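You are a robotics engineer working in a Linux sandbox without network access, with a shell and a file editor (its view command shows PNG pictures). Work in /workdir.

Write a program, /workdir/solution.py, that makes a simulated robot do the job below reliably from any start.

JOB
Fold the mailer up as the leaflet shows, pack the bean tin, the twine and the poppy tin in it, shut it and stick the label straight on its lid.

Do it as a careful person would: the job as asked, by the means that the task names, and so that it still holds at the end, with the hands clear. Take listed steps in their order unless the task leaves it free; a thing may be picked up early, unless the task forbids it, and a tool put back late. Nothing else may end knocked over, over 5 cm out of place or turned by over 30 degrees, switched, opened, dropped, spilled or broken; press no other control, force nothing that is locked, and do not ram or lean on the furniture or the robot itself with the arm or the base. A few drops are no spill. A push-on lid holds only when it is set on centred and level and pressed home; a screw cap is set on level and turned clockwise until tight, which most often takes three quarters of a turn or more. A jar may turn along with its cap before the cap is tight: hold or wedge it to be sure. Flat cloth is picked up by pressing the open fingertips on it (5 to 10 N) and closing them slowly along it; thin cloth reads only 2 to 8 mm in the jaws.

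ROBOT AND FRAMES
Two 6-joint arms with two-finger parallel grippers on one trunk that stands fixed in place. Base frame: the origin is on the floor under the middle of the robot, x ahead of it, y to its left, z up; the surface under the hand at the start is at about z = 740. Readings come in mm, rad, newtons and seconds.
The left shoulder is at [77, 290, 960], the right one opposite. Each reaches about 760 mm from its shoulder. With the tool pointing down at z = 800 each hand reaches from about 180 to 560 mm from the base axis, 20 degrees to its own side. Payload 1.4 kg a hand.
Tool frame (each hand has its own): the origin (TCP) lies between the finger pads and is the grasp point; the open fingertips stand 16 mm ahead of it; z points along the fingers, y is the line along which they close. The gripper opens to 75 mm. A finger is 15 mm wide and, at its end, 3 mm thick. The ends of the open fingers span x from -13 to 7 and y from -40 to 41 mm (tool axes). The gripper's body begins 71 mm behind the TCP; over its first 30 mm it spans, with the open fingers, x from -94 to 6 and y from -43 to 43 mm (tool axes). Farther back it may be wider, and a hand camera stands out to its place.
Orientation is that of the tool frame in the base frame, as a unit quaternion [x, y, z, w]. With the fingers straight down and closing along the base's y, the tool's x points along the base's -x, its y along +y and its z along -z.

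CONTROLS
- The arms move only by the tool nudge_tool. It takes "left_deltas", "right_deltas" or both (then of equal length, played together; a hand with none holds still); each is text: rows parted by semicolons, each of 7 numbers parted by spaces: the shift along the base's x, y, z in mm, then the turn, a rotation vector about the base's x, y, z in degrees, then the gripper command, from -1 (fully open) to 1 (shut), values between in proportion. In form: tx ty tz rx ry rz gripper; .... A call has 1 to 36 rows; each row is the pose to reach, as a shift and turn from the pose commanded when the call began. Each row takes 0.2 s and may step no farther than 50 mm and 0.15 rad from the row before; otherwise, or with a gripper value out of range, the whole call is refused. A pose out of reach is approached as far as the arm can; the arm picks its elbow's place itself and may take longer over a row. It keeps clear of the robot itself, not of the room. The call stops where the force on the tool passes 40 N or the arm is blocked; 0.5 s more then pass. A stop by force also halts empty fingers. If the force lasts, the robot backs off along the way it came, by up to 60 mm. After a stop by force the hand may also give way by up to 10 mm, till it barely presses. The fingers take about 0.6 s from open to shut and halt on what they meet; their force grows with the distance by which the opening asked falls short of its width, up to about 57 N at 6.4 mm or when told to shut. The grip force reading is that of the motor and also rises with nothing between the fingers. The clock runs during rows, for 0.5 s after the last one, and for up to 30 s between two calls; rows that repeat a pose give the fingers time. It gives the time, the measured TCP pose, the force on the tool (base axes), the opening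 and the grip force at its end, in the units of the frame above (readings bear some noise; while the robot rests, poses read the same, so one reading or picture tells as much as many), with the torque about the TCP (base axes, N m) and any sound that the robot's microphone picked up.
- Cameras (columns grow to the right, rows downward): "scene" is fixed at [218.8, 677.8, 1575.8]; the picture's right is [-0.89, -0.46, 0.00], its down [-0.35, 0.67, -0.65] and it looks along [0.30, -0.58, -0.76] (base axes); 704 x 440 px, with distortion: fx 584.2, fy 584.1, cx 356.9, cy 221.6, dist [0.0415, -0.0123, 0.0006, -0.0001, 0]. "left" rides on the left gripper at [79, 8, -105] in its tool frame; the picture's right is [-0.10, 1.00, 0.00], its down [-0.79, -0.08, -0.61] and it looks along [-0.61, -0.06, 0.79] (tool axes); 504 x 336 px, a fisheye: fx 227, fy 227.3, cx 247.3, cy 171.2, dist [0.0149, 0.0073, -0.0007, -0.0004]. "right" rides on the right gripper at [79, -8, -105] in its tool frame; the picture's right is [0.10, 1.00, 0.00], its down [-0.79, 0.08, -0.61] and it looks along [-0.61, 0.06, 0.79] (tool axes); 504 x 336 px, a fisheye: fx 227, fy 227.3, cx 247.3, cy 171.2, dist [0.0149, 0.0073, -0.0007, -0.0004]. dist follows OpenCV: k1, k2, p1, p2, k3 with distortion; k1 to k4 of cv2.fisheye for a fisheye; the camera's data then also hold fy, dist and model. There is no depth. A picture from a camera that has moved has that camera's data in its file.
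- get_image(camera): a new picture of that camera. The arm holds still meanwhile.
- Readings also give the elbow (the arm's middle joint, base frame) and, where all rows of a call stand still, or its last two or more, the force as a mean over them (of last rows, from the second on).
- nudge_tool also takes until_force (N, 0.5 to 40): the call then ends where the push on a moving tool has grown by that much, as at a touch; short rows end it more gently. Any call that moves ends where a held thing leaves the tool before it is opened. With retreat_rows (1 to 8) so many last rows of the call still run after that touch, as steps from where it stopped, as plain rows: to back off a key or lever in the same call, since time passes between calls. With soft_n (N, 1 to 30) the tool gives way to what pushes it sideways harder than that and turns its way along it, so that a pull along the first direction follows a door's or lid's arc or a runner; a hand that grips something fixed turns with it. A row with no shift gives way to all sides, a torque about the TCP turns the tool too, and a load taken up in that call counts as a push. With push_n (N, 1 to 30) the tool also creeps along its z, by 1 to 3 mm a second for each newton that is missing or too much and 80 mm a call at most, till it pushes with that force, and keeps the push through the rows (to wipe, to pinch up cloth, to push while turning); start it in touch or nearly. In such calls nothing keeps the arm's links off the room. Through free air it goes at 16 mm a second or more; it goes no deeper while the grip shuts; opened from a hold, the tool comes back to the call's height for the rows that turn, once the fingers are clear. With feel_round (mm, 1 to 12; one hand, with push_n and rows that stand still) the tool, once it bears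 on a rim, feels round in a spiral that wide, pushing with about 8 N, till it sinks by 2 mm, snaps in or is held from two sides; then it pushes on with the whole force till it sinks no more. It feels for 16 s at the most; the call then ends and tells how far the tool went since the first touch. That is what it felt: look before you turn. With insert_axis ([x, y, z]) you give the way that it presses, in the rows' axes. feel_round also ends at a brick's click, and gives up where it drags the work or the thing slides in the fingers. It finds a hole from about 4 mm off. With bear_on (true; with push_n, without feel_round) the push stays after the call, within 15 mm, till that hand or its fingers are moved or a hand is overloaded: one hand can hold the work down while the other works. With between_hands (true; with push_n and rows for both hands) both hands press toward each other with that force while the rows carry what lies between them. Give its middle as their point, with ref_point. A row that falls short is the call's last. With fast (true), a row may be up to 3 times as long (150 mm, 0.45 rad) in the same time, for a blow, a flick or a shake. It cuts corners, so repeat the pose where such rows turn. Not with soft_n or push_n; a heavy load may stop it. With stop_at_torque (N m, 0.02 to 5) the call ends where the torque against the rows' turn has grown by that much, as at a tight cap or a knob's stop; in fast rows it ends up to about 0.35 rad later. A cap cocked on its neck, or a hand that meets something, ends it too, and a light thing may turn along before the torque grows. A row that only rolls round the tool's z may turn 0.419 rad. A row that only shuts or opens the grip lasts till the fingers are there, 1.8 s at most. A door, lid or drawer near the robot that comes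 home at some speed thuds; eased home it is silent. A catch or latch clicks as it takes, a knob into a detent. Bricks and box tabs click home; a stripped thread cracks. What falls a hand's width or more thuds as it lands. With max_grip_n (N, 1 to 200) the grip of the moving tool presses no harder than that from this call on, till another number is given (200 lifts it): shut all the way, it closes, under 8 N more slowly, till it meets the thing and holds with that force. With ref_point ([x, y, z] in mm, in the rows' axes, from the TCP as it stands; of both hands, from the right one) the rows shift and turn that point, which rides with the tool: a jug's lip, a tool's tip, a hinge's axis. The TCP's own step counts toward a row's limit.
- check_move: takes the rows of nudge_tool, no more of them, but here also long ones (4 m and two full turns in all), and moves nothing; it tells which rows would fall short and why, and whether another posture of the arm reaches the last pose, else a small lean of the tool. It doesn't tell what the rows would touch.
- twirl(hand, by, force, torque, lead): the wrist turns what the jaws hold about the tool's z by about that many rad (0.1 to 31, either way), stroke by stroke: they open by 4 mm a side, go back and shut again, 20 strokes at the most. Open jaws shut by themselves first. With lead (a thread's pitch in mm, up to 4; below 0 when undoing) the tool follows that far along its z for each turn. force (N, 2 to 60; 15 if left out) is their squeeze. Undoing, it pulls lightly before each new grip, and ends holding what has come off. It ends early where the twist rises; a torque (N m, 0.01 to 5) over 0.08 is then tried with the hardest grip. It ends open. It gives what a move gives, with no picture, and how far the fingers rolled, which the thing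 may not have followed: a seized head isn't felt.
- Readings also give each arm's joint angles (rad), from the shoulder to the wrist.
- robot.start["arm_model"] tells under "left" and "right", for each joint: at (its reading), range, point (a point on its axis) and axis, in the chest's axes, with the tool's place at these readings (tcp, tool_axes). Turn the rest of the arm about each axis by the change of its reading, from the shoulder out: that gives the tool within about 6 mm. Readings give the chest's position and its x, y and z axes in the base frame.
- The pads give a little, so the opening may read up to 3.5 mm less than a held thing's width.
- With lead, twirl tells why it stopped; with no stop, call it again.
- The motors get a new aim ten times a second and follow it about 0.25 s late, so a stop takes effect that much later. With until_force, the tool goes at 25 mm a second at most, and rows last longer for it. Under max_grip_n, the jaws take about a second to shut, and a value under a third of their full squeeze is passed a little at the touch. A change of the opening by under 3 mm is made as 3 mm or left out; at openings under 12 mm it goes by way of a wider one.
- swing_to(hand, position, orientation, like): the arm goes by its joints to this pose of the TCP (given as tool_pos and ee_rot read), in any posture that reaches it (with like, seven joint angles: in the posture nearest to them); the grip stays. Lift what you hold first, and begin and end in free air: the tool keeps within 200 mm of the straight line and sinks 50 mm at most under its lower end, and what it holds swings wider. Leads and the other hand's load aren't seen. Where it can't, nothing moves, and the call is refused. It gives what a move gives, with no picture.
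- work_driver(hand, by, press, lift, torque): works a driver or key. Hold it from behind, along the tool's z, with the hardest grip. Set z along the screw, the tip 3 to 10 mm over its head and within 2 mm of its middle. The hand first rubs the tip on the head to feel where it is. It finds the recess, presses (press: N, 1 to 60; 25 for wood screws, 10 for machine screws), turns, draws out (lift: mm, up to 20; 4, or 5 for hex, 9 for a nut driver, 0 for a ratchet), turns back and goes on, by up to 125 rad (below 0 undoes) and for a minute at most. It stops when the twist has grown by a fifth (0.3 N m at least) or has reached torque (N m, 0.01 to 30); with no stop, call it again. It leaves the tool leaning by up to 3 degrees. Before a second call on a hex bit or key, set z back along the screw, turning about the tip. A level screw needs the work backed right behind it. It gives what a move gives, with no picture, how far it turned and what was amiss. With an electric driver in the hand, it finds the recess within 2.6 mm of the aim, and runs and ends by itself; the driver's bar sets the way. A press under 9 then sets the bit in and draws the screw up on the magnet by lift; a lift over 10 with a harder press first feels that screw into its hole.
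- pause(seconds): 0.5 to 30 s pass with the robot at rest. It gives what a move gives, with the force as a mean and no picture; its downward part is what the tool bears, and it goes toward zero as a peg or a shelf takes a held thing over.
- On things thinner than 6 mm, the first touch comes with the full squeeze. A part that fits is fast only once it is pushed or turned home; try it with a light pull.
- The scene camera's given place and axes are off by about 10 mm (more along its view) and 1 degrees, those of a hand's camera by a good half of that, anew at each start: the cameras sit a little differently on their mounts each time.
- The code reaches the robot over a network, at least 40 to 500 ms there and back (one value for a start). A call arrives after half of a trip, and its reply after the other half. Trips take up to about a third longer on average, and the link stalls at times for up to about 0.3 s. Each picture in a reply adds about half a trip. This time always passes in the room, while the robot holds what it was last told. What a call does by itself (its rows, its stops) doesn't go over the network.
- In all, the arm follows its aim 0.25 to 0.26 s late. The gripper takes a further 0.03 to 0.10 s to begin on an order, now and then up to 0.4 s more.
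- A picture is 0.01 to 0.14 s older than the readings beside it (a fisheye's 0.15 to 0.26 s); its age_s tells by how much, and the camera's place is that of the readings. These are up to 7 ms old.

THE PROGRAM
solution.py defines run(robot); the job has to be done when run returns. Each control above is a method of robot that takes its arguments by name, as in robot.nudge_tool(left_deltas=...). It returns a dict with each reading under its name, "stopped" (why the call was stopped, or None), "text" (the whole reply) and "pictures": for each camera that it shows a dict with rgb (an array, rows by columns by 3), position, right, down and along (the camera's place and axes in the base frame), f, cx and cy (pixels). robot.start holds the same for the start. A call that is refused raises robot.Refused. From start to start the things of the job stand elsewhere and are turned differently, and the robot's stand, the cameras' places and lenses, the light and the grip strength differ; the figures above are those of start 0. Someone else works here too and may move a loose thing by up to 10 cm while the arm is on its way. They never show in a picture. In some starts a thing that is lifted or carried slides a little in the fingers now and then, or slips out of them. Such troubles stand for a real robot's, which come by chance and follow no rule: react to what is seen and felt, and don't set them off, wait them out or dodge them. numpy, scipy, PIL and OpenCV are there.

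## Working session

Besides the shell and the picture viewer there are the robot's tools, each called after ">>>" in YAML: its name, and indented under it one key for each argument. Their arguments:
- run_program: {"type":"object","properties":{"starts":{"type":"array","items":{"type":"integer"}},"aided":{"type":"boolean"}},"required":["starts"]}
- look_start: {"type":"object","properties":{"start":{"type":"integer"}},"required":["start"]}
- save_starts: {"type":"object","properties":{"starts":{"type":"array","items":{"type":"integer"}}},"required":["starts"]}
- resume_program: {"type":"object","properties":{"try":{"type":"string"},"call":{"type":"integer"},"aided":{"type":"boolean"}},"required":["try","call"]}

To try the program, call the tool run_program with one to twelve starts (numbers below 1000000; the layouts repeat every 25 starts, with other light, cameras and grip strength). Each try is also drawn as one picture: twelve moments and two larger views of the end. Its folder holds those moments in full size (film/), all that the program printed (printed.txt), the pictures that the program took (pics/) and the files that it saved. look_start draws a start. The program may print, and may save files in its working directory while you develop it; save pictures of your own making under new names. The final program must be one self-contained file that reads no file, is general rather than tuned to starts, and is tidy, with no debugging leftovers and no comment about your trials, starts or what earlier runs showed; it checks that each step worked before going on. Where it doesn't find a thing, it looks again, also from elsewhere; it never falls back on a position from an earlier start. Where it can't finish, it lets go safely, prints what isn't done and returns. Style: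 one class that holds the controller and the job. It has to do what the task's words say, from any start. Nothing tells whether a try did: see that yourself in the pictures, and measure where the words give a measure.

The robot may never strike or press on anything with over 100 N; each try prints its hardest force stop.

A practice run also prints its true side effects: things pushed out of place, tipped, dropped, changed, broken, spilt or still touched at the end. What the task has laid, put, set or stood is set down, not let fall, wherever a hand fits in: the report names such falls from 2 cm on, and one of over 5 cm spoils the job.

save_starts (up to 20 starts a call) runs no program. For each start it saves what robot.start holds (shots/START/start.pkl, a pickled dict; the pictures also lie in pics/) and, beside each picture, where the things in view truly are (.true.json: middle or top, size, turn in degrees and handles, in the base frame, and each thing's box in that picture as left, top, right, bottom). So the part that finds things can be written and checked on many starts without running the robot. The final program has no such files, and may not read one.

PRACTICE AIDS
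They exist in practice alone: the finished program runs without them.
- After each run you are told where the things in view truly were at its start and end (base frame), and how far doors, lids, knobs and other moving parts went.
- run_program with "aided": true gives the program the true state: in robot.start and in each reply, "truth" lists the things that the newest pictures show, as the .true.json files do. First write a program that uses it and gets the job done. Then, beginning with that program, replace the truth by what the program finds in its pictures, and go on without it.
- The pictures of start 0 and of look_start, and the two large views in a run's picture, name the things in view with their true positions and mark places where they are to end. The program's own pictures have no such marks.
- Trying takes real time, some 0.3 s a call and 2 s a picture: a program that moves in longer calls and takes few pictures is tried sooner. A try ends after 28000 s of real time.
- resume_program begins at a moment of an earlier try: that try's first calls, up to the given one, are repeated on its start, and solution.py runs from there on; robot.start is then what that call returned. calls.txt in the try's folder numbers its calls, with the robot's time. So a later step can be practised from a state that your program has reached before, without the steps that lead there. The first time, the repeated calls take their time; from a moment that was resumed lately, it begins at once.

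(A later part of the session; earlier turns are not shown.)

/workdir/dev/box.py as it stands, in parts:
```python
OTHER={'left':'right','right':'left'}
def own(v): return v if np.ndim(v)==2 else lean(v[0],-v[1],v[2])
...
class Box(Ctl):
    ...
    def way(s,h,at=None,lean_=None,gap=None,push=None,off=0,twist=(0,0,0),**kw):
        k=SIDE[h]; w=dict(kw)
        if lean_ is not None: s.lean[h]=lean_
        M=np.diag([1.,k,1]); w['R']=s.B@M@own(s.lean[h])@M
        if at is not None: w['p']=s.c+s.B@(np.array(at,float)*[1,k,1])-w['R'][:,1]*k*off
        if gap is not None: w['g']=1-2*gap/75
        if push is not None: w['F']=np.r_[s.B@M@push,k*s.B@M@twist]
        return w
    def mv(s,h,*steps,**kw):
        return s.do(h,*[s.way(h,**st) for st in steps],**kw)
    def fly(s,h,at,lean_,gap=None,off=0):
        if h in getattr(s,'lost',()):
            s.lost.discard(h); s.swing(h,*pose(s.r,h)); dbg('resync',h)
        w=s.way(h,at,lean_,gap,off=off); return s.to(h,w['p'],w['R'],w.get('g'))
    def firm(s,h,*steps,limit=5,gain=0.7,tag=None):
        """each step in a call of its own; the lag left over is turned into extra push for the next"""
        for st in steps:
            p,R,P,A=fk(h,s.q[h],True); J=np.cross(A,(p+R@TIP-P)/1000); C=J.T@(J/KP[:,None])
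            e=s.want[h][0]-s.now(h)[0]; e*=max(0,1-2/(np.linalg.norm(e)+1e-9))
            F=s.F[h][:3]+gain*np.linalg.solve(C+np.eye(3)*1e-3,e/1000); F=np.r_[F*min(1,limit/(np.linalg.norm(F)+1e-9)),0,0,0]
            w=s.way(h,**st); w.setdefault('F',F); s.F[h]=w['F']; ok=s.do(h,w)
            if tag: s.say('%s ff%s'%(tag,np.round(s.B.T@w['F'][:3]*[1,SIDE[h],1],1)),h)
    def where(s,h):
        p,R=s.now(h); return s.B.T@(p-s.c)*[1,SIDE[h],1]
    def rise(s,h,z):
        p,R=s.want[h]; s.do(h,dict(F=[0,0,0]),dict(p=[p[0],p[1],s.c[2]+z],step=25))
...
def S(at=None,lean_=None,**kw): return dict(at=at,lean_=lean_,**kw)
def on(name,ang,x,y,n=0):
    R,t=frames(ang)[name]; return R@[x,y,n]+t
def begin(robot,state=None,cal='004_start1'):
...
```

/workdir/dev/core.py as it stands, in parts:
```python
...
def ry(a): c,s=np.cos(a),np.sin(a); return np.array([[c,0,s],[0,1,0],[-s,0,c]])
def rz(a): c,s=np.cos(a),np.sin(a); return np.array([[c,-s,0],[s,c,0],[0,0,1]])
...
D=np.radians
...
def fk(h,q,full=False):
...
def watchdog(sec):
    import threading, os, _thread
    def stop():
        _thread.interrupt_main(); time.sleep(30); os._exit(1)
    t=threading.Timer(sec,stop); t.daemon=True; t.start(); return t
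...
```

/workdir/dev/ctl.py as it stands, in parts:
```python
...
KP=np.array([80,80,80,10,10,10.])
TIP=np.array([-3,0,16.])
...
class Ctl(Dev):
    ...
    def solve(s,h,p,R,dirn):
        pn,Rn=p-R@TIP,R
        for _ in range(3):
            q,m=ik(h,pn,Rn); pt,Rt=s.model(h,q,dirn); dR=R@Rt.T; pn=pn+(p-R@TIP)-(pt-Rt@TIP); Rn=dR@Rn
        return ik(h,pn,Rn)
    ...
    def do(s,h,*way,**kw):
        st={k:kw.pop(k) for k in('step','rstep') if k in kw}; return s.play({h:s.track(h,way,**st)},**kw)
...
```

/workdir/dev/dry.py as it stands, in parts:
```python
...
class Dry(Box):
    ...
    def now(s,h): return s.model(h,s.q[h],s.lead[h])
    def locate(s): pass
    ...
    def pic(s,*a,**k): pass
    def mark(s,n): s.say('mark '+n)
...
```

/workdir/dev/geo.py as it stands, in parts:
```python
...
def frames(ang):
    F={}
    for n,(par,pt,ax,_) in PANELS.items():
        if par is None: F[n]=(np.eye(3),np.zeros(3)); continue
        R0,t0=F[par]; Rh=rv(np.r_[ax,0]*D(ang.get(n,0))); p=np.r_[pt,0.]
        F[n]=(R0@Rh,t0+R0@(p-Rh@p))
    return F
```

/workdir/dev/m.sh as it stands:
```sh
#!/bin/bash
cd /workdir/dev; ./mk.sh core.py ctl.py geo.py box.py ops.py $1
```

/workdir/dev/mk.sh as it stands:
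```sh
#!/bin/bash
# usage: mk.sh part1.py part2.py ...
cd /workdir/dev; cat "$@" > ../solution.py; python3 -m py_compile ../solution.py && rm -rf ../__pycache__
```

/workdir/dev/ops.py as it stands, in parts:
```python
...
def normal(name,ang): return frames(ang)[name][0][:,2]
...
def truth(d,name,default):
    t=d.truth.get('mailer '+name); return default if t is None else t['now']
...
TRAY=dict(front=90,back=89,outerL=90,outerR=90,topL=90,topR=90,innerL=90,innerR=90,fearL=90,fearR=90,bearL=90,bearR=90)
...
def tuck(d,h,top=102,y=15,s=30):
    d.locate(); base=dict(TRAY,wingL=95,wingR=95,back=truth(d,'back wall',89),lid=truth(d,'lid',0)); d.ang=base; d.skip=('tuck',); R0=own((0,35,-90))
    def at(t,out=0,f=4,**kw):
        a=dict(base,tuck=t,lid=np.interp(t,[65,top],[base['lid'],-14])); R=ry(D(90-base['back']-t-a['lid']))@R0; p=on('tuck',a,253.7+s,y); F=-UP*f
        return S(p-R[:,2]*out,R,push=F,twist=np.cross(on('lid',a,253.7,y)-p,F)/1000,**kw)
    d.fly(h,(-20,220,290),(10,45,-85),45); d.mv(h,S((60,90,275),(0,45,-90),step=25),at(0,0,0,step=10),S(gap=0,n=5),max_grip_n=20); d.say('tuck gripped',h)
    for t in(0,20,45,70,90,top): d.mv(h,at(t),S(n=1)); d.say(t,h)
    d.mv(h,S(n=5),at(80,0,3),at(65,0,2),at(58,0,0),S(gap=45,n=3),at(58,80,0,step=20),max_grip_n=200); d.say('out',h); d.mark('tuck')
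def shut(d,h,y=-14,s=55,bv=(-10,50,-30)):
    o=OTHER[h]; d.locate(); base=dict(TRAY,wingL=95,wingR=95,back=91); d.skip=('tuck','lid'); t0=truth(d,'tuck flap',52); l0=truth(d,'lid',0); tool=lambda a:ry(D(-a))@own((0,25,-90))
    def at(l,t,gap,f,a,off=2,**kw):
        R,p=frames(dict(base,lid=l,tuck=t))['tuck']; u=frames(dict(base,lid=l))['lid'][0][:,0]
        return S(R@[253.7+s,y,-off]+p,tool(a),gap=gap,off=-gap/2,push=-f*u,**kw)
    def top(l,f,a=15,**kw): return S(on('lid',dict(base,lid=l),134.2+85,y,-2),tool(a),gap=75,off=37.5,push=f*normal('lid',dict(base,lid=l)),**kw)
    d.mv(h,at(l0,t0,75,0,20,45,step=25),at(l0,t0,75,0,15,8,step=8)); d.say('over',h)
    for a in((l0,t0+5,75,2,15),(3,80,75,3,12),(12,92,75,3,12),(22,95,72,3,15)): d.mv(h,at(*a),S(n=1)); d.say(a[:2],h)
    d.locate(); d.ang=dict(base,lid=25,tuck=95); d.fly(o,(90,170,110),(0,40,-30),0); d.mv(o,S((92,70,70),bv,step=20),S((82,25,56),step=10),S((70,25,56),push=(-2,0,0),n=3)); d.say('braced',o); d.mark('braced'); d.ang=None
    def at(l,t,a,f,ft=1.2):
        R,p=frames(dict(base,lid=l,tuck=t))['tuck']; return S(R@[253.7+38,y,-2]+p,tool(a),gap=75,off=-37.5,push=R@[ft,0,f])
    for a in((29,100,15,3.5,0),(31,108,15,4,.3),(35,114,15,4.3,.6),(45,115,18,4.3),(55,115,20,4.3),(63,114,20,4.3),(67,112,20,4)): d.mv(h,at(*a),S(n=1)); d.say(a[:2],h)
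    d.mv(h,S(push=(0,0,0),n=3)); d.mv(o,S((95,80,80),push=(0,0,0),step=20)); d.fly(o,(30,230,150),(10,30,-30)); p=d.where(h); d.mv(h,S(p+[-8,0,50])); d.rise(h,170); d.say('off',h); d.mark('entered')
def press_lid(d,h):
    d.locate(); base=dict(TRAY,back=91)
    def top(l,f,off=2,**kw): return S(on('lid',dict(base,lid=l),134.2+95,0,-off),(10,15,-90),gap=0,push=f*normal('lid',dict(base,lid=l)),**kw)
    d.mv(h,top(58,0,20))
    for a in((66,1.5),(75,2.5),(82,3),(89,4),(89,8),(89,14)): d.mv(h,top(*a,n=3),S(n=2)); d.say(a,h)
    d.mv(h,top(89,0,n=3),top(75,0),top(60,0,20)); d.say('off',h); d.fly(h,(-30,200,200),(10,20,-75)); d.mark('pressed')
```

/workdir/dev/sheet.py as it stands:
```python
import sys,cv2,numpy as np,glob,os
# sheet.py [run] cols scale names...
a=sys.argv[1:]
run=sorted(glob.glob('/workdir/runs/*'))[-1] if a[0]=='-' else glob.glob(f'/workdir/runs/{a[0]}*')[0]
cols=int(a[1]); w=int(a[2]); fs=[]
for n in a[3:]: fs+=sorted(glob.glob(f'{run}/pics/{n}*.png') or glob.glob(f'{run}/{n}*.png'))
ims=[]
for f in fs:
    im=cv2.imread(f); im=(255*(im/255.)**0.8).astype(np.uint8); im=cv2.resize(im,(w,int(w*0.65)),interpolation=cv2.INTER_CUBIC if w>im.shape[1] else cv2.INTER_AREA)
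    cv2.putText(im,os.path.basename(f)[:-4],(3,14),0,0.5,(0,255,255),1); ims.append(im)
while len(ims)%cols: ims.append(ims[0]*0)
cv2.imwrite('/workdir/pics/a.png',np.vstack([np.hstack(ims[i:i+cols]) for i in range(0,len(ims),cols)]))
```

```bash
cd /workdir; cat runs/056*/dbg.txt | cut -c1-190
```

```text
margin 0.297221109606848
246 pick right at [ 570.  -373.6  740.5] err [-3.  -2.6 -3.5] [-0.2  0.3 -0.4] F [-6.8, 2.0, 1.5] op 53.2
247 lifted right at [ 529.  -362.2  874.7] err [0.6 2.7 0.7] [-0.3  0.1  0.1] F [9.6, -2.1, -0.3] op 53.0
   >> 250 ['the right forearm leant on something, up to 8 N']
250 645s set r at [-17.  26.   2.] err [-1.  1. -2.] F [-9. -4.  3.] op 53  (394, -44, 742, 1, 0)
251 650s left r at [-41.  21. 146.] err [ 4. -4.  5.] F [ 1. -1. -3.] op 64 lid=-2 tuckflap=0 (394, -45, 741, 1, 0)
margin 0.9353190829991722
254 pick right at [ 488.1 -409.8  741.2] err [-2.9 -3.8 -2.8] [-0.3  0.2 -0.2] F [-0.4, -0.1, 4.3] op 51.2
255 lifted right at [ 445.3 -392.2  874.3] err [-2.   3.   0.3] [-0.3 -0.   0.6] F [8.1, -2.7, 0.4] op 47.6
258 673s set r at [  1. -42.   6.] err [-1. -2.  3.] F [-10.  -7.   7.] op 48  (400, -40, 745, 1, 3)
259 677s left r at [-23. -43. 142.] err [ 4. -3.  2.] F [ 0. -1. -3.] op 57  (406, -37, 741, -1, 0)
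[('bean tin', array([ 29., -32.,  10.]), -91.0, 0), ('twine', array([-22., -33.,  11.]), 170.0, 0), ('poppy tin', array([-8., 35., 10.]), -178.0, 0)]
MARK packed call 263
266 694s front gripped l at [-61.  51.  47.] err [ 0.  1. -3.] F [-3.  3.  2.] op 3 Linner=97 (396, -35, 742, 1, 0)
270 703s wing r at [120. 136. 124.] err [-6. -2. -4.] F [12. -4. -2.] op 75  (396, -36, 742, 1, 0)
271 704s 0 r at [ 99. 141. 125.] err [-8.  1. -3.] F [11. -2. -1.] op 75 lid=3 Rlidwing=5 (395, -36, 742, 1, 0)
272 706s 25 r at [ 82. 139. 128.] err [-3.  1. -1.] F [ 9. -4. -2.] op 74 back=91 Rlidwing=14 (395, -36, 743, 1, 1)
273 708s 50 r at [ 68. 130. 127.] err [ 2.  5. -3.] F [ 9. -5. -2.] op 74 Rlidwing=30 
274 710s 75 r at [ 55. 107. 127.] err [ 2.  2. -3.] F [ 9. -7. -2.] op 75 Rlidwing=66 
275 712s 100 r at [ 52.  83. 125.] err [-2.  1. -5.] F [ 0. -3.  4.] op 75 lid=1 Rlidwing=98 (395, -36, 742, 1, 0)
276 713s 120 r at [ 54.  64. 125.] err [-3. -3. -5.] F [-4. -1.  4.] op 70 lid=-1 Rlidwing=120 
277 715s 140 r at [ 57.  55. 126.] err [-2.  0. -3.] F [ 8. -4. -4.] op 50 lid=-3 Rlidwing=136 
278 719s pinched r at [ 59.  50. 124.] err [-1. -0. -5.] F [-0. -3.  3.] op 7 lid=0 Rlidwing=172 (395, -36, 741, 1, 0)
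280 725s out r at [ -1. 245. 164.] err [-1. -5.  4.] F [ 7. -2.  2.] op 60  (395, -36, 742, 1, 0)
MARK wingr call 280
286 738s front gripped r at [-67.  49.  45.] err [-6. -1. -5.] F [-2. -1.  3.] op 3 Rlidwing=94 (391, -36, 741, 0, 0)
290 746s wing l at [121. 137. 128.] err [-4. -2.  0.] F [11.  1. -2.] op 74  (391, -36, 742, 0, 0)
291 747s 0 l at [ 99. 140. 126.] err [-7. -0. -3.] F [11.  2. -2.] op 74 Llidwing=5 
292 749s 25 l at [ 83. 139. 128.] err [-1.  1. -1.] F [11.  3. -3.] op 74 front=91 Llidwing=12 (391, -36, 743, 0, 1)
293 751s 50 l at [ 68. 129. 127.] err [ 3.  4. -2.] F [10.  4. -2.] op 74 Llidwing=30 
294 752s 75 l at [ 56. 107. 129.] err [ 3.  3. -1.] F [10.  3. -2.] op 74 Llidwing=64 
295 754s 100 l at [ 51.  84. 125.] err [-1.  2. -5.] F [2. 3. 3.] op 74 Llidwing=95 (391, -36, 742, 0, 0)
296 756s 120 l at [ 58.  67. 127.] err [ 2.  0. -3.] F [-9.  4.  2.] op 71 Llidwing=118 
297 757s 140 l at [ 58.  56. 128.] err [ 1.  1. -1.] F [-7.  5.  2.] op 50 back=89 Llidwing=136 lid=-3 (391, -36, 741, 0, 0)
298 761s pinched l at [ 60.  50. 127.] err [ 0.  0. -2.] F [-7.  5.  3.] op 7 Llidwing=172 lid=0 
300 767s out l at [  1. 249. 165.] err [ 1. -1.  5.] F [6. 0. 1.] op 60  (391, -36, 742, 0, 0)
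MARK wingl call 300
305 782s tuck gripped l at [ 64.  14. 222.] err [-1. -1. -1.] F [-7.  5. -0.] op 2 Llidwing=93 
306 784s 0 l at [ 64.  14. 220.] err [-1. -1. -2.] F [-4.  4.  2.] op 2  (391, -36, 741, 0, 0)
307 786s 20 l at [ 40.  15. 219.] err [-15.   0.  -2.] F [ 6. -3.  8.] op 2 lid=6 tuckflap=10 (390, -35, 742, -1, 0)
308 788s 45 l at [ 32.  15. 214.] err [-12.   0.   0.] F [ 3. -3.  6.] op 2 tuckflap=37 (390, -35, 742, -1, 1)
309 790s 70 l at [ 38.  13. 202.] err [-3. -2. -2.] F [0. 0. 9.] op 2 lid=4 tuckflap=67 (390, -35, 746, -1, 4)
310 792s 90 l at [ 52.  14. 193.] err [-2. -1. -2.] F [-1. -2.  8.] op 2 tuckflap=85 (391, -35, 750, -1, 8)
311 794s 102 l at [ 64.  14. 188.] err [ 1. -1. -2.] F [-4.  4.  9.] op 2 tuckflap=96 (392, -36, 754, -1, 11)
312 799s out l at [-15.  58. 254.] err [-0. -3.  9.] F [ 4. -3.  2.] op 45 back=86 lid=1 tuckflap=52 (396, -35, 741, -1, 0)
MARK tuck call 312
313 803s over l at [ 50. -12. 240.] err [-1.  2. -1.] F [11. -8.  6.] op 75 back=90 
314 804s (1.4, 56.6) l at [ 43. -10. 225.] err [-3.  4. -7.] F [ 9. -8.  4.] op 75 lid=5 tuckflap=62 
315 806s (3, 80) l at [ 27. -10. 200.] err [-7.  4. -7.] F [ 7. -8.  4.] op 75 lid=10 tuckflap=82 
316 808s (12, 92) l at [ 15. -10. 184.] err [-2.  4. -1.] F [ 8. -6.  5.] op 75 lid=17 tuckflap=91 
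317 809s (22, 95) l at [ -3. -10. 167.] err [-2.  4. -1.] F [ 7. -6.  4.] op 72 lid=27 tuckflap=93 
319 816s braced r at [68. 25. 53.] err [-2. -0. -3.] F [13. -0. -3.] op 0 tuckflap=96 (394, -35, 741, -1, 0)
MARK braced call 319
320 817s (29, 100) l at [  7. -10. 158.] err [ 1.  4. -5.] F [-9.  7.  1.] op 75 tuckflap=112 
321 819s (31, 108) l at [ 10. -10. 153.] err [ 3.  4. -3.] F [-1. -1.  6.] op 75 lid=24 tuckflap=118 
322 820s (35, 114) l at [ 13.  -9. 141.] err [ 7.  5. -6.] F [-0. -1.  4.] op 75 lid=12 tuckflap=76 (392, -35, 741, -2, 0)
323 822s (45, 115) l at [  8.  -3. 130.] err [12. 11. -2.] F [ 5. -6. -0.] op 75 lid=14 tuckflap=71 (391, -35, 741, -2, 0)
324 823s (55, 115) l at [  6.  -5. 121.] err [18.  9.  6.] F [ 7. -6.  0.] op 75 lid=17 tuckflap=77 
325 825s (63, 114) l at [  8.  -7. 109.] err [24.  7.  9.] F [-0.  2.  7.] op 75 tuckflap=92 (390, -35, 741, -2, 0)
326 826s (67, 112) l at [  9.  -7. 107.] err [27.  7. 14.] F [-0.  2.  8.] op 75 tuckflap=96 
331 835s off l at [ -6. -15. 174.] err [ 1. -2.  4.] F [-0. -1. -4.] op 75 lid=14 tuckflap=65 (381, -39, 741, -4, 0)
MARK entered call 331
333 839s (66, 1.5) l at [-26. -22. 147.] err [  1. -22.  35.] F [-0.  1.  7.] op 2 back=80 lid=55 tuckflap=-43 (394, -42, 746, -3, 3)
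334 841s (75, 2.5) l at [-36. -18.  98.] err [ -4. -18.   1.] F [ 1. -2.  6.] op 2 back=74 lid=81 tuckflap=-71 (405, -40, 748, -4, 4)
335 843s (82, 3) l at [-38. -18.  88.] err [ -4. -18.   1.] F [ 2. -0.  6.] op 2 lid=86 tuckflap=-76 
336 845s (89, 4) l at [-38. -14.  78.] err [ -3. -14.   3.] F [1. 0. 9.] op 2 lid=89 tuckflap=-79 (405, -40, 744, -4, 1)
337 847s (89, 8) l at [-38. -10.  74.] err [ -3. -10.  -0.] F [-0.  0. 11.] op 2  (405, -40, 741, -4, 0)
338 849s (89, 14) l at [-40. -10.  73.] err [ -5. -10.  -2.] F [-0. -1. 17.] op 2  
339 852s off l at [-12.  -8. 142.] err [ 1. -8.  6.] F [-7.  7. -1.] op 2 back=69 lid=56 tuckflap=-46 (410, -38, 741, -4, 0)
MARK pressed call 340
```

```bash
cd /workdir/dev
python3 - <<'E'
s=open('ops.py').read()
a=s.index("def shut("); b=s.index("def press_lid(")
s=s[:a]+'''def shut(d,h,y=-14,bv=(-10,50,-30),brace=True):
    o=OTHER[h]; d.locate(); base=dict(TRAY,wingL=95,wingR=95,back=90); d.skip=('tuck','lid'); t0=truth(d,'tuck flap',52); l0=truth(d,'lid',0); tool=lambda a:ry(D(-a))@own((0,25,-90))
    def at(l,t,s,gap,a,f,fl=0,off=1.5,**kw):
        F=frames(dict(base,lid=l,tuck=t)); R,p=F['tuck']; L=F['lid'][0]
        return S(R@[253.7+s,y,-off]+p,tool(a),gap=gap,off=-gap/2,push=f*(R[:,2] if t>90 else -L[:,0])+fl*L[:,2],**kw)
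    def say(t):
        if not d.truth: return d.say(t)
        R,p=frames(dict(base,lid=truth(d,'lid',0),tuck=truth(d,'tuck flap',0)))['tuck']; P,Q=d.now(h); m=d.truth['mailer']
        q=R.T@(rz(D(m['yaw']+90)).T@(P-Q[:,1]*d.r[h+'_opening']/2-np.r_[m['centre'][:2],741.5])-p); d.say('%s s=%.0f n=%.0f'%(t,q[0]-253.7,q[2]),h)
    d.mv(h,at(l0,t0,48,64,15,0,0,45,step=25),at(l0,t0,48,64,10,0,0,8,step=8)); say('over')
    for a in((l0,t0+5,48,64,10,2),(3,80,46,64,8,3.3),(10,92,44,62,8,3.5),(16,104,43,56,10,3.5),(20,110,42,46,12,3.5,.5),(28,112,42,45,15,3.3,1.2)): d.mv(h,at(*a),S(n=1)); say(a[:2])
    if brace: d.locate(); d.ang=dict(base,lid=28,tuck=110); d.fly(o,(90,170,110),(0,40,-30),0); d.mv(o,S((92,70,70),bv,step=20),S((82,25,56),step=10),S((67,25,56),push=(-1,0,0),n=3)); d.say('braced',o); d.mark('braced'); d.ang=None
    for a in((36,114,42,45,20,3.7,1.6),(45,115,42,45,25,3.7,1.8),(53,115,41,45,29,3.7,1.8),(60,115,40,45,33,3.7,1.8),(66,113,39,45,36,3.5,1.8)): d.mv(h,at(*a),S(n=1)); say(a[:2])
    p=d.where(h); d.mv(h,S(push=(0,0,0),n=3),S(p-tool(36)[:,2]*50,gap=55))
    if brace: d.mv(o,S((95,80,80),push=(0,0,0),step=20)); d.fly(o,(30,230,150),(10,30,-30))
    d.rise(h,170); d.say('off',h); d.mark('entered')
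'''+s[b:]
open('ops.py','w').write(s)
E
cat > e14.py <<'E'
def run(robot):
    watchdog(1500); h='left'
    d=begin(robot,'056/tuck'); shut(d,h)
    if truth(d,'tuck flap',0)>95: press_lid(d,h)
    d.pic('scene')
E
python3 dry.py "d.fly('right',(-70,270,170),(10,20,-75)); d.fly('left',(-15,58,254),(30,35,-90)); shut(d,'left'); press_lid(d,'left')" "[(390,-40),(385,0)]"; ./m.sh e14.py
```

```text
box 390 -40
   over ikl:0.00
   braced r:f+/back:-1 r:f-/back:-3
box 385 0
   braced r:f+/back:-1 r:f-/back:-3
```

>>> resume_program:
  try: "056_start1"
  call: 312
  aided: true

```text
start 1: the program ran to its end; ended at 837 s after 19 calls; force stops 0; side effects: seed box flap is still touched; picture: runs/057_start1/film.png
truly, at the start (base frame, mm): mailer middle [372.0, -52.0, 741.0], turned -90.0 degrees; bean tin middle [578.0, -306.0, 748.0], turned -135.0 degrees; mailer inside top [376.0, -52.0, 743.0], turned -90.0 degrees; twine middle [727.0, -370.0, 749.0], turned 165.0 degrees; poppy tin middle [491.0, -406.0, 748.0], turned 135.0 degrees; label middle [456.0, 309.0, 815.0], turned -59.0 degrees; mailer left front ear middle [276.0, 71.0, 741.0], turned to -0.0 degrees (shut 90.0, open 0.0); mailer front wall middle [275.0, -52.0, 741.0], turned to 0.0 degrees (shut 90.0, open 0.0); mailer left outer wall middle [373.0, 83.0, 741.0], turned to 0.0 degrees (shut 90.0, open 0.0); mailer left wall top middle [373.0, 123.0, 741.0], turned to 0.0 degrees (shut 90.0, open 0.0); mailer left inner wall middle [373.0, 162.0, 741.0], turned to 0.0 degrees (shut 90.0, open 0.0); mailer left back ear middle [469.0, 70.0, 741.0], turned to 0.0 degrees (shut 90.0, open 0.0); mailer right front ear middle [275.0, -175.0, 741.0], turned to -0.0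 degrees (shut 90.0, open 0.0); mailer back wall middle [470.0, -53.0, 741.0], turned to -0.0 degrees (shut 90.0, open 0.0); mailer right outer wall middle [372.0, -187.0, 741.0], turned to 0.0 degrees (shut 90.0, open 0.0); mailer right wall top middle [372.0, -227.0, 741.0], turned to 0.0 degrees (shut 90.0, open 0.0)
truly, at the end (base frame, mm): mailer middle [385.0, -28.0, 741.0], turned -90.0 degrees; bean tin middle [418.0, -60.0, 751.0], turned -90.0 degrees; mailer inside top [389.0, -28.0, 743.0], turned -90.0 degrees; twine middle [364.0, -62.0, 752.0], turned 171.0 degrees; poppy tin middle [379.0, 8.0, 751.0], turned -177.0 degrees; label middle [456.0, 309.0, 815.0], turned -59.0 degrees; mailer tuck flap middle [359.0, -28.0, 908.0], turned to 84.1 degrees (shut 90.0, open 0.0); mailer lid middle [417.0, -28.0, 868.0], turned to 26.8 degrees (shut 90.0, open 0.0); mailer left lid wing middle [393.0, 57.0, 855.0], turned to 92.9 degrees (shut 90.0, open 0.0); mailer right lid wing middle [393.0, -114.0, 855.0], turned to 93.5 degrees (shut 90.0, open 0.0); mailer left wall top middle [385.0, 67.0, 815.0], turned to 82.1 degrees (shut 90.0, open 0.0); mailer front wall middle [323.0, -28.0, 778.0], turned to 89.8 degrees (shut 90.0, open 0.0); mailer right wall top middle [385.0, -123.0, 815.0], turned to 82.2 degrees (shut 90.0, open 0.0); mailer left front ear middle [351.0, 67.0, 777.0], turned to 89.6 degrees (shut 90.0, open 0.0); mailer left inner wall middle [385.0, 63.0, 779.0], turned to 97.3 degrees (shut 90.0, open 0.0); mailer left outer wall middle [385.0, 70.0, 778.0], turned to 89.7 degrees (shut 90.0, open 0.0)
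truly, parts that move: mailer left front ear turns from 90 (shut) to 0 (open) degrees: -0 at the start, -0 to 89.6 on the way, 89.6 at the end; mailer front wall turns from 90 (shut) to 0 (open) degrees: 0 at the start, 0 to 90.7 on the way, 89.8 at the end; mailer left outer wall turns from 90 (shut) to 0 (open) degrees: 0 at the start, 0 to 89.7 on the way, 89.7 at the end; mailer left wall top turns from 90 (shut) to 0 (open) degrees: 0 at the start, 0 to 82.1 on the way, 82.1 at the end; mailer left inner wall turns from 90 (shut) to 0 (open) degrees: 0 at the start, 0 to 97.5 on the way, 97.3 at the end; mailer left back ear turns from 90 (shut) to 0 (open) degrees: 0 at the start, 0 to 0 on the way, 0 at the end; mailer right front ear turns from 90 (shut) to 0 (open) degrees: -0 at the start, -0 to -0 on the way, -0 at the end; mailer back wall turns from 90 (shut) to 0 (open) degrees: -0 at the start, -0 to 91.1 on the way, 91 at the end
```

```bash
cd /workdir; cat runs/057*/dbg.txt | cut -c1-190
```

```text
313 803s over s=48 n=-6 l at [ 54. -14. 231.] err [-3.  0. -3.] F [12. -8.  5.] op 64 back=90 
314 804s (1.4, 56.6) s=40 n=-5 l at [ 47. -10. 216.] err [-3.  4. -8.] F [ 3. -1.  0.] op 64 lid=5 tuckflap=62 
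315 806s (3, 80) s=40 n=-4 l at [ 34. -11. 197.] err [-7.  3. -6.] F [10. -8.  7.] op 64 lid=9 tuckflap=82 
316 808s (10, 92) s=40 n=-4 l at [ 25. -11. 187.] err [-3.  3. -1.] F [ 9. -6.  6.] op 61 lid=13 tuckflap=93 
317 809s (16, 104) s=38 n=-5 l at [ 22. -11. 177.] err [4. 3. 4.] F [ 8. -5.  7.] op 56 lid=15 tuckflap=107 
318 811s (20, 110) s=43 n=-6 l at [ 16. -11. 171.] err [6. 3. 6.] F [ 7. -6.  6.] op 46 tuckflap=114 
319 812s (28, 112) s=51 n=-6 l at [  6. -11. 161.] err [7. 3. 8.] F [ 7. -5.  5.] op 46 lid=18 tuckflap=117 
321 819s braced r at [68. 25. 55.] err [ 1.  0. -1.] F [14. -1. -4.] op 0 tuckflap=120 (393, -35, 741, -1, 0)
MARK braced call 321
322 821s (36, 114) s=53 n=-6 l at [ -2. -12. 150.] err [8. 2. 9.] F [ 5. -5.  4.] op 46 lid=24 tuckflap=123 
323 823s (45, 115) s=52 n=-6 l at [ -9. -12. 140.] err [10.  2. 12.] F [ 5. -4.  3.] op 44 lid=31 tuckflap=127 
324 824s (53, 115) s=53 n=-6 l at [-14. -13. 131.] err [11.  1. 15.] F [ 3. -5.  3.] op 44 lid=37 
325 826s (60, 115) s=56 n=-6 l at [-16. -13. 115.] err [13.  1. 10.] F [0. 1. 7.] op 44 lid=45 tuckflap=133 
326 828s (66, 113) s=56 n=-5 l at [-18. -13. 106.] err [14.  1. 11.] F [-0.  1.  8.] op 45 lid=51 
330 836s off l at [-40.   7. 180.] err [ 5. -1. 10.] F [-0. -0. -5.] op 55 lid=26 tuckflap=84 (385, -28, 741, 0, 0)
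MARK entered call 330
```

```bash
cd /workdir/dev; python3 - <<'E'
s=open('box.py').read()
a=s.index("    def firm("); b=s.index("    def where(")
s=s[:a]+'''    def firm(s,h,step,limit=4,gain=0.7):
        """a step with the extra push that the lag of the steps before has asked for"""
        w=s.way(h,**step); w['F']=w.get('F',np.zeros(6))+np.r_[s.extra,0,0,0]; s.do(h,w,dict(n=1))
        p,R,P,A=fk(h,s.q[h],True); J=np.cross(A,(p+R@TIP-P)/1000); C=J.T@(J/KP[:,None])
        e=s.want[h][0]-s.now(h)[0]; e*=max(0,1-2/(np.linalg.norm(e)+1e-9))
        F=s.extra+gain*np.linalg.solve(C+np.eye(3)*1.5e-3,e/1000); s.extra=F*min(1,limit/(np.linalg.norm(F)+1e-9))
'''+s[b:]
open('box.py','w').write(s)
s=open('ops.py').read()
a=s.index("    d.mv(h,at(l0,t0,48,64,15,0,0,45,step=25)"); b=s.index("    p=d.where(h); d.mv(h,S(push=(0,0,0),n=3),S(p-tool(36)")
s=s[:a]+'''    d.mv(h,at(l0,t0,42,64,15,0,0,45,step=25),at(l0,t0,42,64,12,0,0,8,step=8)); say('over'); d.extra=np.zeros(3)
    for a in((l0,t0+8,42,64,12,1),(l0+2,104,42,56,14,1.8),(l0+4,108,41,44,15,2,.7),(36,110,40,44,20,2,1.6),(45,112,40,44,25,2.2,2),(53,113,40,44,29,2.3,2.2),(60,113,40,44,33,2.3,2.2),(66,112,39,44,36,2.2,2.2)): d.firm(h,at(*a)); say('%s %s'%(a[:2],np.round(d.extra,1)))
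'''+s[b:]
open('ops.py','w').write(s)
E
cat > e14.py <<'E'
def run(robot):
    watchdog(1500); h='left'
    d=begin(robot,'057/entered'); shut(d,h,brace=False)
    if truth(d,'lid',0)>55: press_lid(d,h)
    d.pic('scene')
E
./m.sh e14.py
```

```text
(no output)
```

>>> resume_program:
  try: "057_start1"
  call: 330
  aided: true

```text
start 1: the program ran to its end; ended at 856 s after 12 calls; force stops 0; side effects: none; picture: runs/058_start1/film.png
truly, at the start (base frame, mm): mailer middle [372.0, -52.0, 741.0], turned -90.0 degrees; bean tin middle [578.0, -306.0, 748.0], turned -135.0 degrees; mailer inside top [376.0, -52.0, 743.0], turned -90.0 degrees; twine middle [727.0, -370.0, 749.0], turned 165.0 degrees; poppy tin middle [491.0, -406.0, 748.0], turned 135.0 degrees; label middle [456.0, 309.0, 815.0], turned -59.0 degrees; mailer left front ear middle [276.0, 71.0, 741.0], turned to -0.0 degrees (shut 90.0, open 0.0); mailer front wall middle [275.0, -52.0, 741.0], turned to 0.0 degrees (shut 90.0, open 0.0); mailer left outer wall middle [373.0, 83.0, 741.0], turned to 0.0 degrees (shut 90.0, open 0.0); mailer left wall top middle [373.0, 123.0, 741.0], turned to 0.0 degrees (shut 90.0, open 0.0); mailer left inner wall middle [373.0, 162.0, 741.0], turned to 0.0 degrees (shut 90.0, open 0.0); mailer left back ear middle [469.0, 70.0, 741.0], turned to 0.0 degrees (shut 90.0, open 0.0); mailer right front ear middle [275.0, -175.0, 741.0], turned to -0.0 degrees (shut 90.0, open 0.0); mailer back wall middle [470.0, -53.0, 741.0], turned to -0.0 degrees (shut 90.0, open 0.0); mailer right outer wall middle [372.0, -187.0, 741.0], turned to 0.0 degrees (shut 90.0, open 0.0); mailer right wall top middle [372.0, -227.0, 741.0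], turned to 0.0 degrees (shut 90.0, open 0.0)
truly, at the end (base frame, mm): mailer middle [388.0, -27.0, 741.0], turned -90.0 degrees; bean tin middle [421.0, -59.0, 751.0], turned -90.0 degrees; mailer inside top [392.0, -27.0, 743.0], turned -90.0 degrees; twine middle [366.0, -61.0, 752.0], turned 172.0 degrees; poppy tin middle [381.0, 9.0, 751.0], turned -176.0 degrees; label middle [456.0, 309.0, 815.0], turned -59.0 degrees; mailer tuck flap middle [343.0, -27.0, 891.0], turned to 78.9 degrees (shut 90.0, open 0.0); mailer lid middle [410.0, -27.0, 861.0], turned to 38.3 degrees (shut 90.0, open 0.0); mailer left lid wing middle [389.0, 59.0, 844.0], turned to 92.8 degrees (shut 90.0, open 0.0); mailer right lid wing middle [390.0, -112.0, 844.0], turned to 93.5 degrees (shut 90.0, open 0.0); mailer front wall middle [326.0, -27.0, 778.0], turned to 89.7 degrees (shut 90.0, open 0.0); mailer left wall top middle [388.0, 68.0, 815.0], turned to 82.1 degrees (shut 90.0, open 0.0); mailer left front ear middle [354.0, 68.0, 777.0], turned to 89.6 degrees (shut 90.0, open 0.0); mailer right wall top middle [389.0, -122.0, 815.0], turned to 82.2 degrees (shut 90.0, open 0.0); mailer left inner wall middle [388.0, 64.0, 779.0], turned to 97.3 degrees (shut 90.0, open 0.0); mailer left outer wall middle [388.0, 72.0, 778.0], turned to 89.7 degrees (shut 90.0, open 0.0)
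truly, parts that move: mailer left front ear turns from 90 (shut) to 0 (open) degrees: -0 at the start, -0 to 89.6 on the way, 89.6 at the end; mailer front wall turns from 90 (shut) to 0 (open) degrees: 0 at the start, 0 to 89.8 on the way, 89.7 at the end; mailer left outer wall turns from 90 (shut) to 0 (open) degrees: 0 at the start, 0 to 89.7 on the way, 89.7 at the end; mailer left wall top turns from 90 (shut) to 0 (open) degrees: 0 at the start, 0 to 82.1 on the way, 82.1 at the end; mailer left inner wall turns from 90 (shut) to 0 (open) degrees: 0 at the start, 0 to 97.3 on the way, 97.3 at the end; mailer left back ear turns from 90 (shut) to 0 (open) degrees: 0 at the start, 0 to 0 on the way, 0 at the end; mailer right front ear turns from 90 (shut) to 0 (open) degrees: -0 at the start, -0 to 89.6 on the way, 89.6 at the end; mailer back wall turns from 90 (shut) to 0 (open) degrees: -0 at the start, -0 to 91.1 on the way, 90.7 at the end
```

```bash
cd /workdir; cat runs/058*/dbg.txt | cut -c1-190
```

```text
331 839s over s=45 n=-5 l at [ -6. -12. 177.] err [-3.  2. -2.] F [-1. -1.  4.] op 64 tuckflap=80 
332 840s (26.5, 92.1) [ 0.2 -0.1  0.2] s=44 n=-5 l at [ -3. -12. 164.] err [-5.  2. -4.] F [-1. -1.  5.] op 64 lid=28 tuckflap=96 
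333 842s (28.5, 104) [ 0.3 -0.1  0.1] s=42 n=-5 l at [ -3. -12. 158.] err [-2.  2.  0.] F [ 7. -6.  3.] op 56 lid=30 tuckflap=104 (387, -28, 742, 0, 0)
334 844s (30.5, 108) [ 0.4 -0.2  0. ] s=41 n=-5 l at [ -8. -12. 152.] err [-2.  2. -0.] F [ 5. -6.  1.] op 44 lid=33 tuckflap=106 (390, -28, 741, 0, 0)
335 845s (36, 110) [ 0.8 -0.4 -0.1] s=41 n=-5 l at [-18. -12. 143.] err [-6.  2. -2.] F [ 4. -6.  2.] op 44 lid=40 tuckflap=104 
336 847s (45, 112) [ 1.1 -0.6 -0.4] s=40 n=-6 l at [-23. -12. 132.] err [-3.  2.  2.] F [ 4. -5.  2.] op 44 lid=46 tuckflap=106 
337 848s (53, 113) [ 1.5 -1.1 -1.2] s=39 n=-5 l at [-26. -12. 123.] err [0. 2. 6.] F [ 1. -3.  3.] op 44 lid=52 tuckflap=109 
338 850s (60, 113) [ 1.3 -1.  -0.7] s=36 n=-6 l at [-32. -13.  99.] err [-2.  1. -6.] F [-1.  2.  5.] op 44 back=85 lid=66 tuckflap=107 (393, -29, 741, 0, 0)
339 851s (66, 112) [ 1.3 -0.9 -0.6] s=35 n=-6 l at [-33. -13.  93.] err [-0.  1. -2.] F [-0.  1.  5.] op 44 lid=69 
341 855s off l at [-56.   5. 182.] err [ 4. -3. 12.] F [ 0.  1. -4.] op 55 back=89 lid=38 tuckflap=79 (388, -27, 741, 0, 0)
MARK entered call 341
```

```bash
cd /workdir/dev; cat > e14.py <<'E'
def run(robot):
    watchdog(1500); h='left'; y=-14
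    d=begin(robot,'058/339'); base=dict(TRAY,back=90); tool=lambda a:ry(D(-a))@own((0,25,-90))
    def top(l,u,gap,a,f,**kw): return S(on('lid',dict(base,lid=l),134.2+u,y,-1.5),tool(a),gap=gap,off=gap/2,push=f*normal('lid',dict(base,lid=l)),**kw)
    for a in((70,84,60,20,2.2),(73,86,75,8,2.2),(80,88,75,5,2.2),(88,90,75,3,3),(90,90,75,3,6),(90,90,75,3,12)): d.mv(h,top(*a,n=3),S(n=2)); d.say(a,h)
    d.mv(h,S(n=10)); d.say('held',h)
    d.mv(h,top(90,90,75,3,0,n=3),top(80,90,75,3,0),top(55,90,75,3,0)); d.say('off',h); d.rise(h,170); d.fly(h,(-30,200,200),(10,20,-75)); d.mv(h,S(n=25)); d.say('later',h); d.mark('pressed')
    d.pic('scene')
E
./m.sh e14.py
```

```text
(no output)
```

>>> resume_program:
  try: "058_start1"
  call: 339
  aided: true

```text
start 1: the program ran to its end; ended at 880 s after 12 calls; force stops 0; side effects: none; picture: runs/059_start1/film.png
truly, at the start (base frame, mm): mailer middle [372.0, -52.0, 741.0], turned -90.0 degrees; bean tin middle [578.0, -306.0, 748.0], turned -135.0 degrees; mailer inside top [376.0, -52.0, 743.0], turned -90.0 degrees; twine middle [727.0, -370.0, 749.0], turned 165.0 degrees; poppy tin middle [491.0, -406.0, 748.0], turned 135.0 degrees; label middle [456.0, 309.0, 815.0], turned -59.0 degrees; mailer left front ear middle [276.0, 71.0, 741.0], turned to -0.0 degrees (shut 90.0, open 0.0); mailer front wall middle [275.0, -52.0, 741.0], turned to 0.0 degrees (shut 90.0, open 0.0); mailer left outer wall middle [373.0, 83.0, 741.0], turned to 0.0 degrees (shut 90.0, open 0.0); mailer left wall top middle [373.0, 123.0, 741.0], turned to 0.0 degrees (shut 90.0, open 0.0); mailer left inner wall middle [373.0, 162.0, 741.0], turned to 0.0 degrees (shut 90.0, open 0.0); mailer left back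 ear middle [469.0, 70.0, 741.0], turned to 0.0 degrees (shut 90.0, open 0.0); mailer right front ear middle [275.0, -175.0, 741.0], turned to -0.0 degrees (shut 90.0, open 0.0); mailer back wall middle [470.0, -53.0, 741.0], turned to -0.0 degrees (shut 90.0, open 0.0); mailer right outer wall middle [372.0, -187.0, 741.0], turned to 0.0 degrees (shut 90.0, open 0.0); mailer right wall top middle [372.0, -227.0, 741.0], turned to 0.0 degrees (shut 90.0, open 0.0)
truly, at the end (base frame, mm): mailer middle [383.0, -27.0, 741.0], turned -89.0 degrees; bean tin middle [417.0, -59.0, 751.0], turned -89.0 degrees; poppy tin middle [376.0, 9.0, 751.0], turned -176.0 degrees; label middle [456.0, 309.0, 815.0], turned -59.0 degrees; mailer left wall top middle [382.0, 68.0, 815.0], turned to 82.1 degrees (shut 90.0, open 0.0); mailer right wall top middle [385.0, -122.0, 815.0], turned to 82.2 degrees (shut 90.0, open 0.0); mailer right outer wall middle [385.0, -126.0, 778.0], turned to 89.7 degrees (shut 90.0, open 0.0); mailer right inner wall middle [385.0, -119.0, 779.0], turned to 97.2 degrees (shut 90.0, open 0.0); mailer left outer wall middle [382.0, 71.0, 778.0], turned to 89.7 degrees (shut 90.0, open 0.0); mailer left front ear middle [348.0, 67.0, 777.0], turned to 89.6 degrees (shut 90.0, open 0.0); mailer right front ear middle [351.0, -123.0, 777.0], turned to 89.6 degrees (shut 90.0, open 0.0); mailer left lid wing middle [383.0, 58.0, 785.0], turned to 92.8 degrees (shut 90.0, open 0.0); mailer left inner wall middle [382.0, 64.0, 779.0], turned to 97.3 degrees (shut 90.0, open 0.0); mailer lid middle [384.0, -27.0, 812.0], turned to 91.1 degrees (shut 90.0, open 0.0); label feeder middle [488.0, 328.0, 777.0], turned -59.0 degrees; mailer front wall middle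 [322.0, -28.0, 778.0], turned to 89.3 degrees (shut 90.0, open 0.0)
truly, parts that move: mailer left front ear turns from 90 (shut) to 0 (open) degrees: -0 at the start, -0 to 89.6 on the way, 89.6 at the end; mailer front wall turns from 90 (shut) to 0 (open) degrees: 0 at the start, 0 to 89.8 on the way, 89.3 at the end; mailer left outer wall turns from 90 (shut) to 0 (open) degrees: 0 at the start, 0 to 89.7 on the way, 89.7 at the end; mailer left wall top turns from 90 (shut) to 0 (open) degrees: 0 at the start, 0 to 82.1 on the way, 82.1 at the end; mailer left inner wall turns from 90 (shut) to 0 (open) degrees: 0 at the start, 0 to 97.3 on the way, 97.3 at the end; mailer left back ear turns from 90 (shut) to 0 (open) degrees: 0 at the start, 0 to 0 on the way, 0 at the end; mailer right front ear turns from 90 (shut) to 0 (open) degrees: -0 at the start, -0 to 89.6 on the way, 89.6 at the end; mailer back wall turns from 90 (shut) to 0 (open) degrees: -0 at the start, -0 to 91 on the way, 90.7 at the end
```

```bash
cd /workdir; cat runs/059*/dbg.txt | cut -c1-190
```

```text
340 853s (70, 84, 60, 20, 2.2) l at [-40. -13.  94.] err [5. 1. 1.] F [-3.  4.  2.] op 60 back=87 lid=69 tuckflap=104 (389, -28, 741, 0, 0)
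341 855s (73, 86, 75, 8, 2.2) l at [-50. -12.  95.] err [7. 2. 0.] F [-6.  6.  1.] op 75 back=91 lid=72 (385, -27, 741, 1, 0)
342 857s (80, 88, 75, 5, 2.2) l at [-55. -11.  87.] err [8. 3. 0.] F [-5.  5.  2.] op 75 lid=79 tuckflap=99 (383, -27, 741, 1, 0)
343 859s (88, 90, 75, 3, 3) l at [-58. -12.  72.] err [ 8.  2. -4.] F [-2.  3.  4.] op 75 front=89 lid=91 tuckflap=89 
344 861s (90, 90, 75, 3, 6) l at [-60. -13.  70.] err [ 6.  1. -2.] F [ 1.  1. 12.] op 75  
345 863s (90, 90, 75, 3, 12) l at [-61. -12.  69.] err [ 5.  2. -4.] F [ 2. -1. 16.] op 75  
346 866s held l at [-62. -12.  68.] err [ 5.  2. -4.] F [ 2.  0. 16.] op 75  
347 869s off l at [-49. -15. 126.] err [ 0. -1.  2.] F [-1. -1. -4.] op 75  
350 879s later l at [-35. 201. 200.] err [-5.  1. -0.] F [ 4. -1. -1.] op 75  
MARK pressed call 350
```

```bash
cd /workdir/dev
python3 sheet.py 054 2 760 417 419; cp ../pics/a.png ../pics/b.png; python3 - <<'E'
import cv2,glob
im=cv2.imread(glob.glob('/workdir/runs/059*/pics/*scene.png')[0]); cv2.imwrite('/workdir/pics/a.png',cv2.resize(im,None,fx=2,fy=2,interpolation=cv2.INTER_CUBIC))
E
```

```text
(no output)
```

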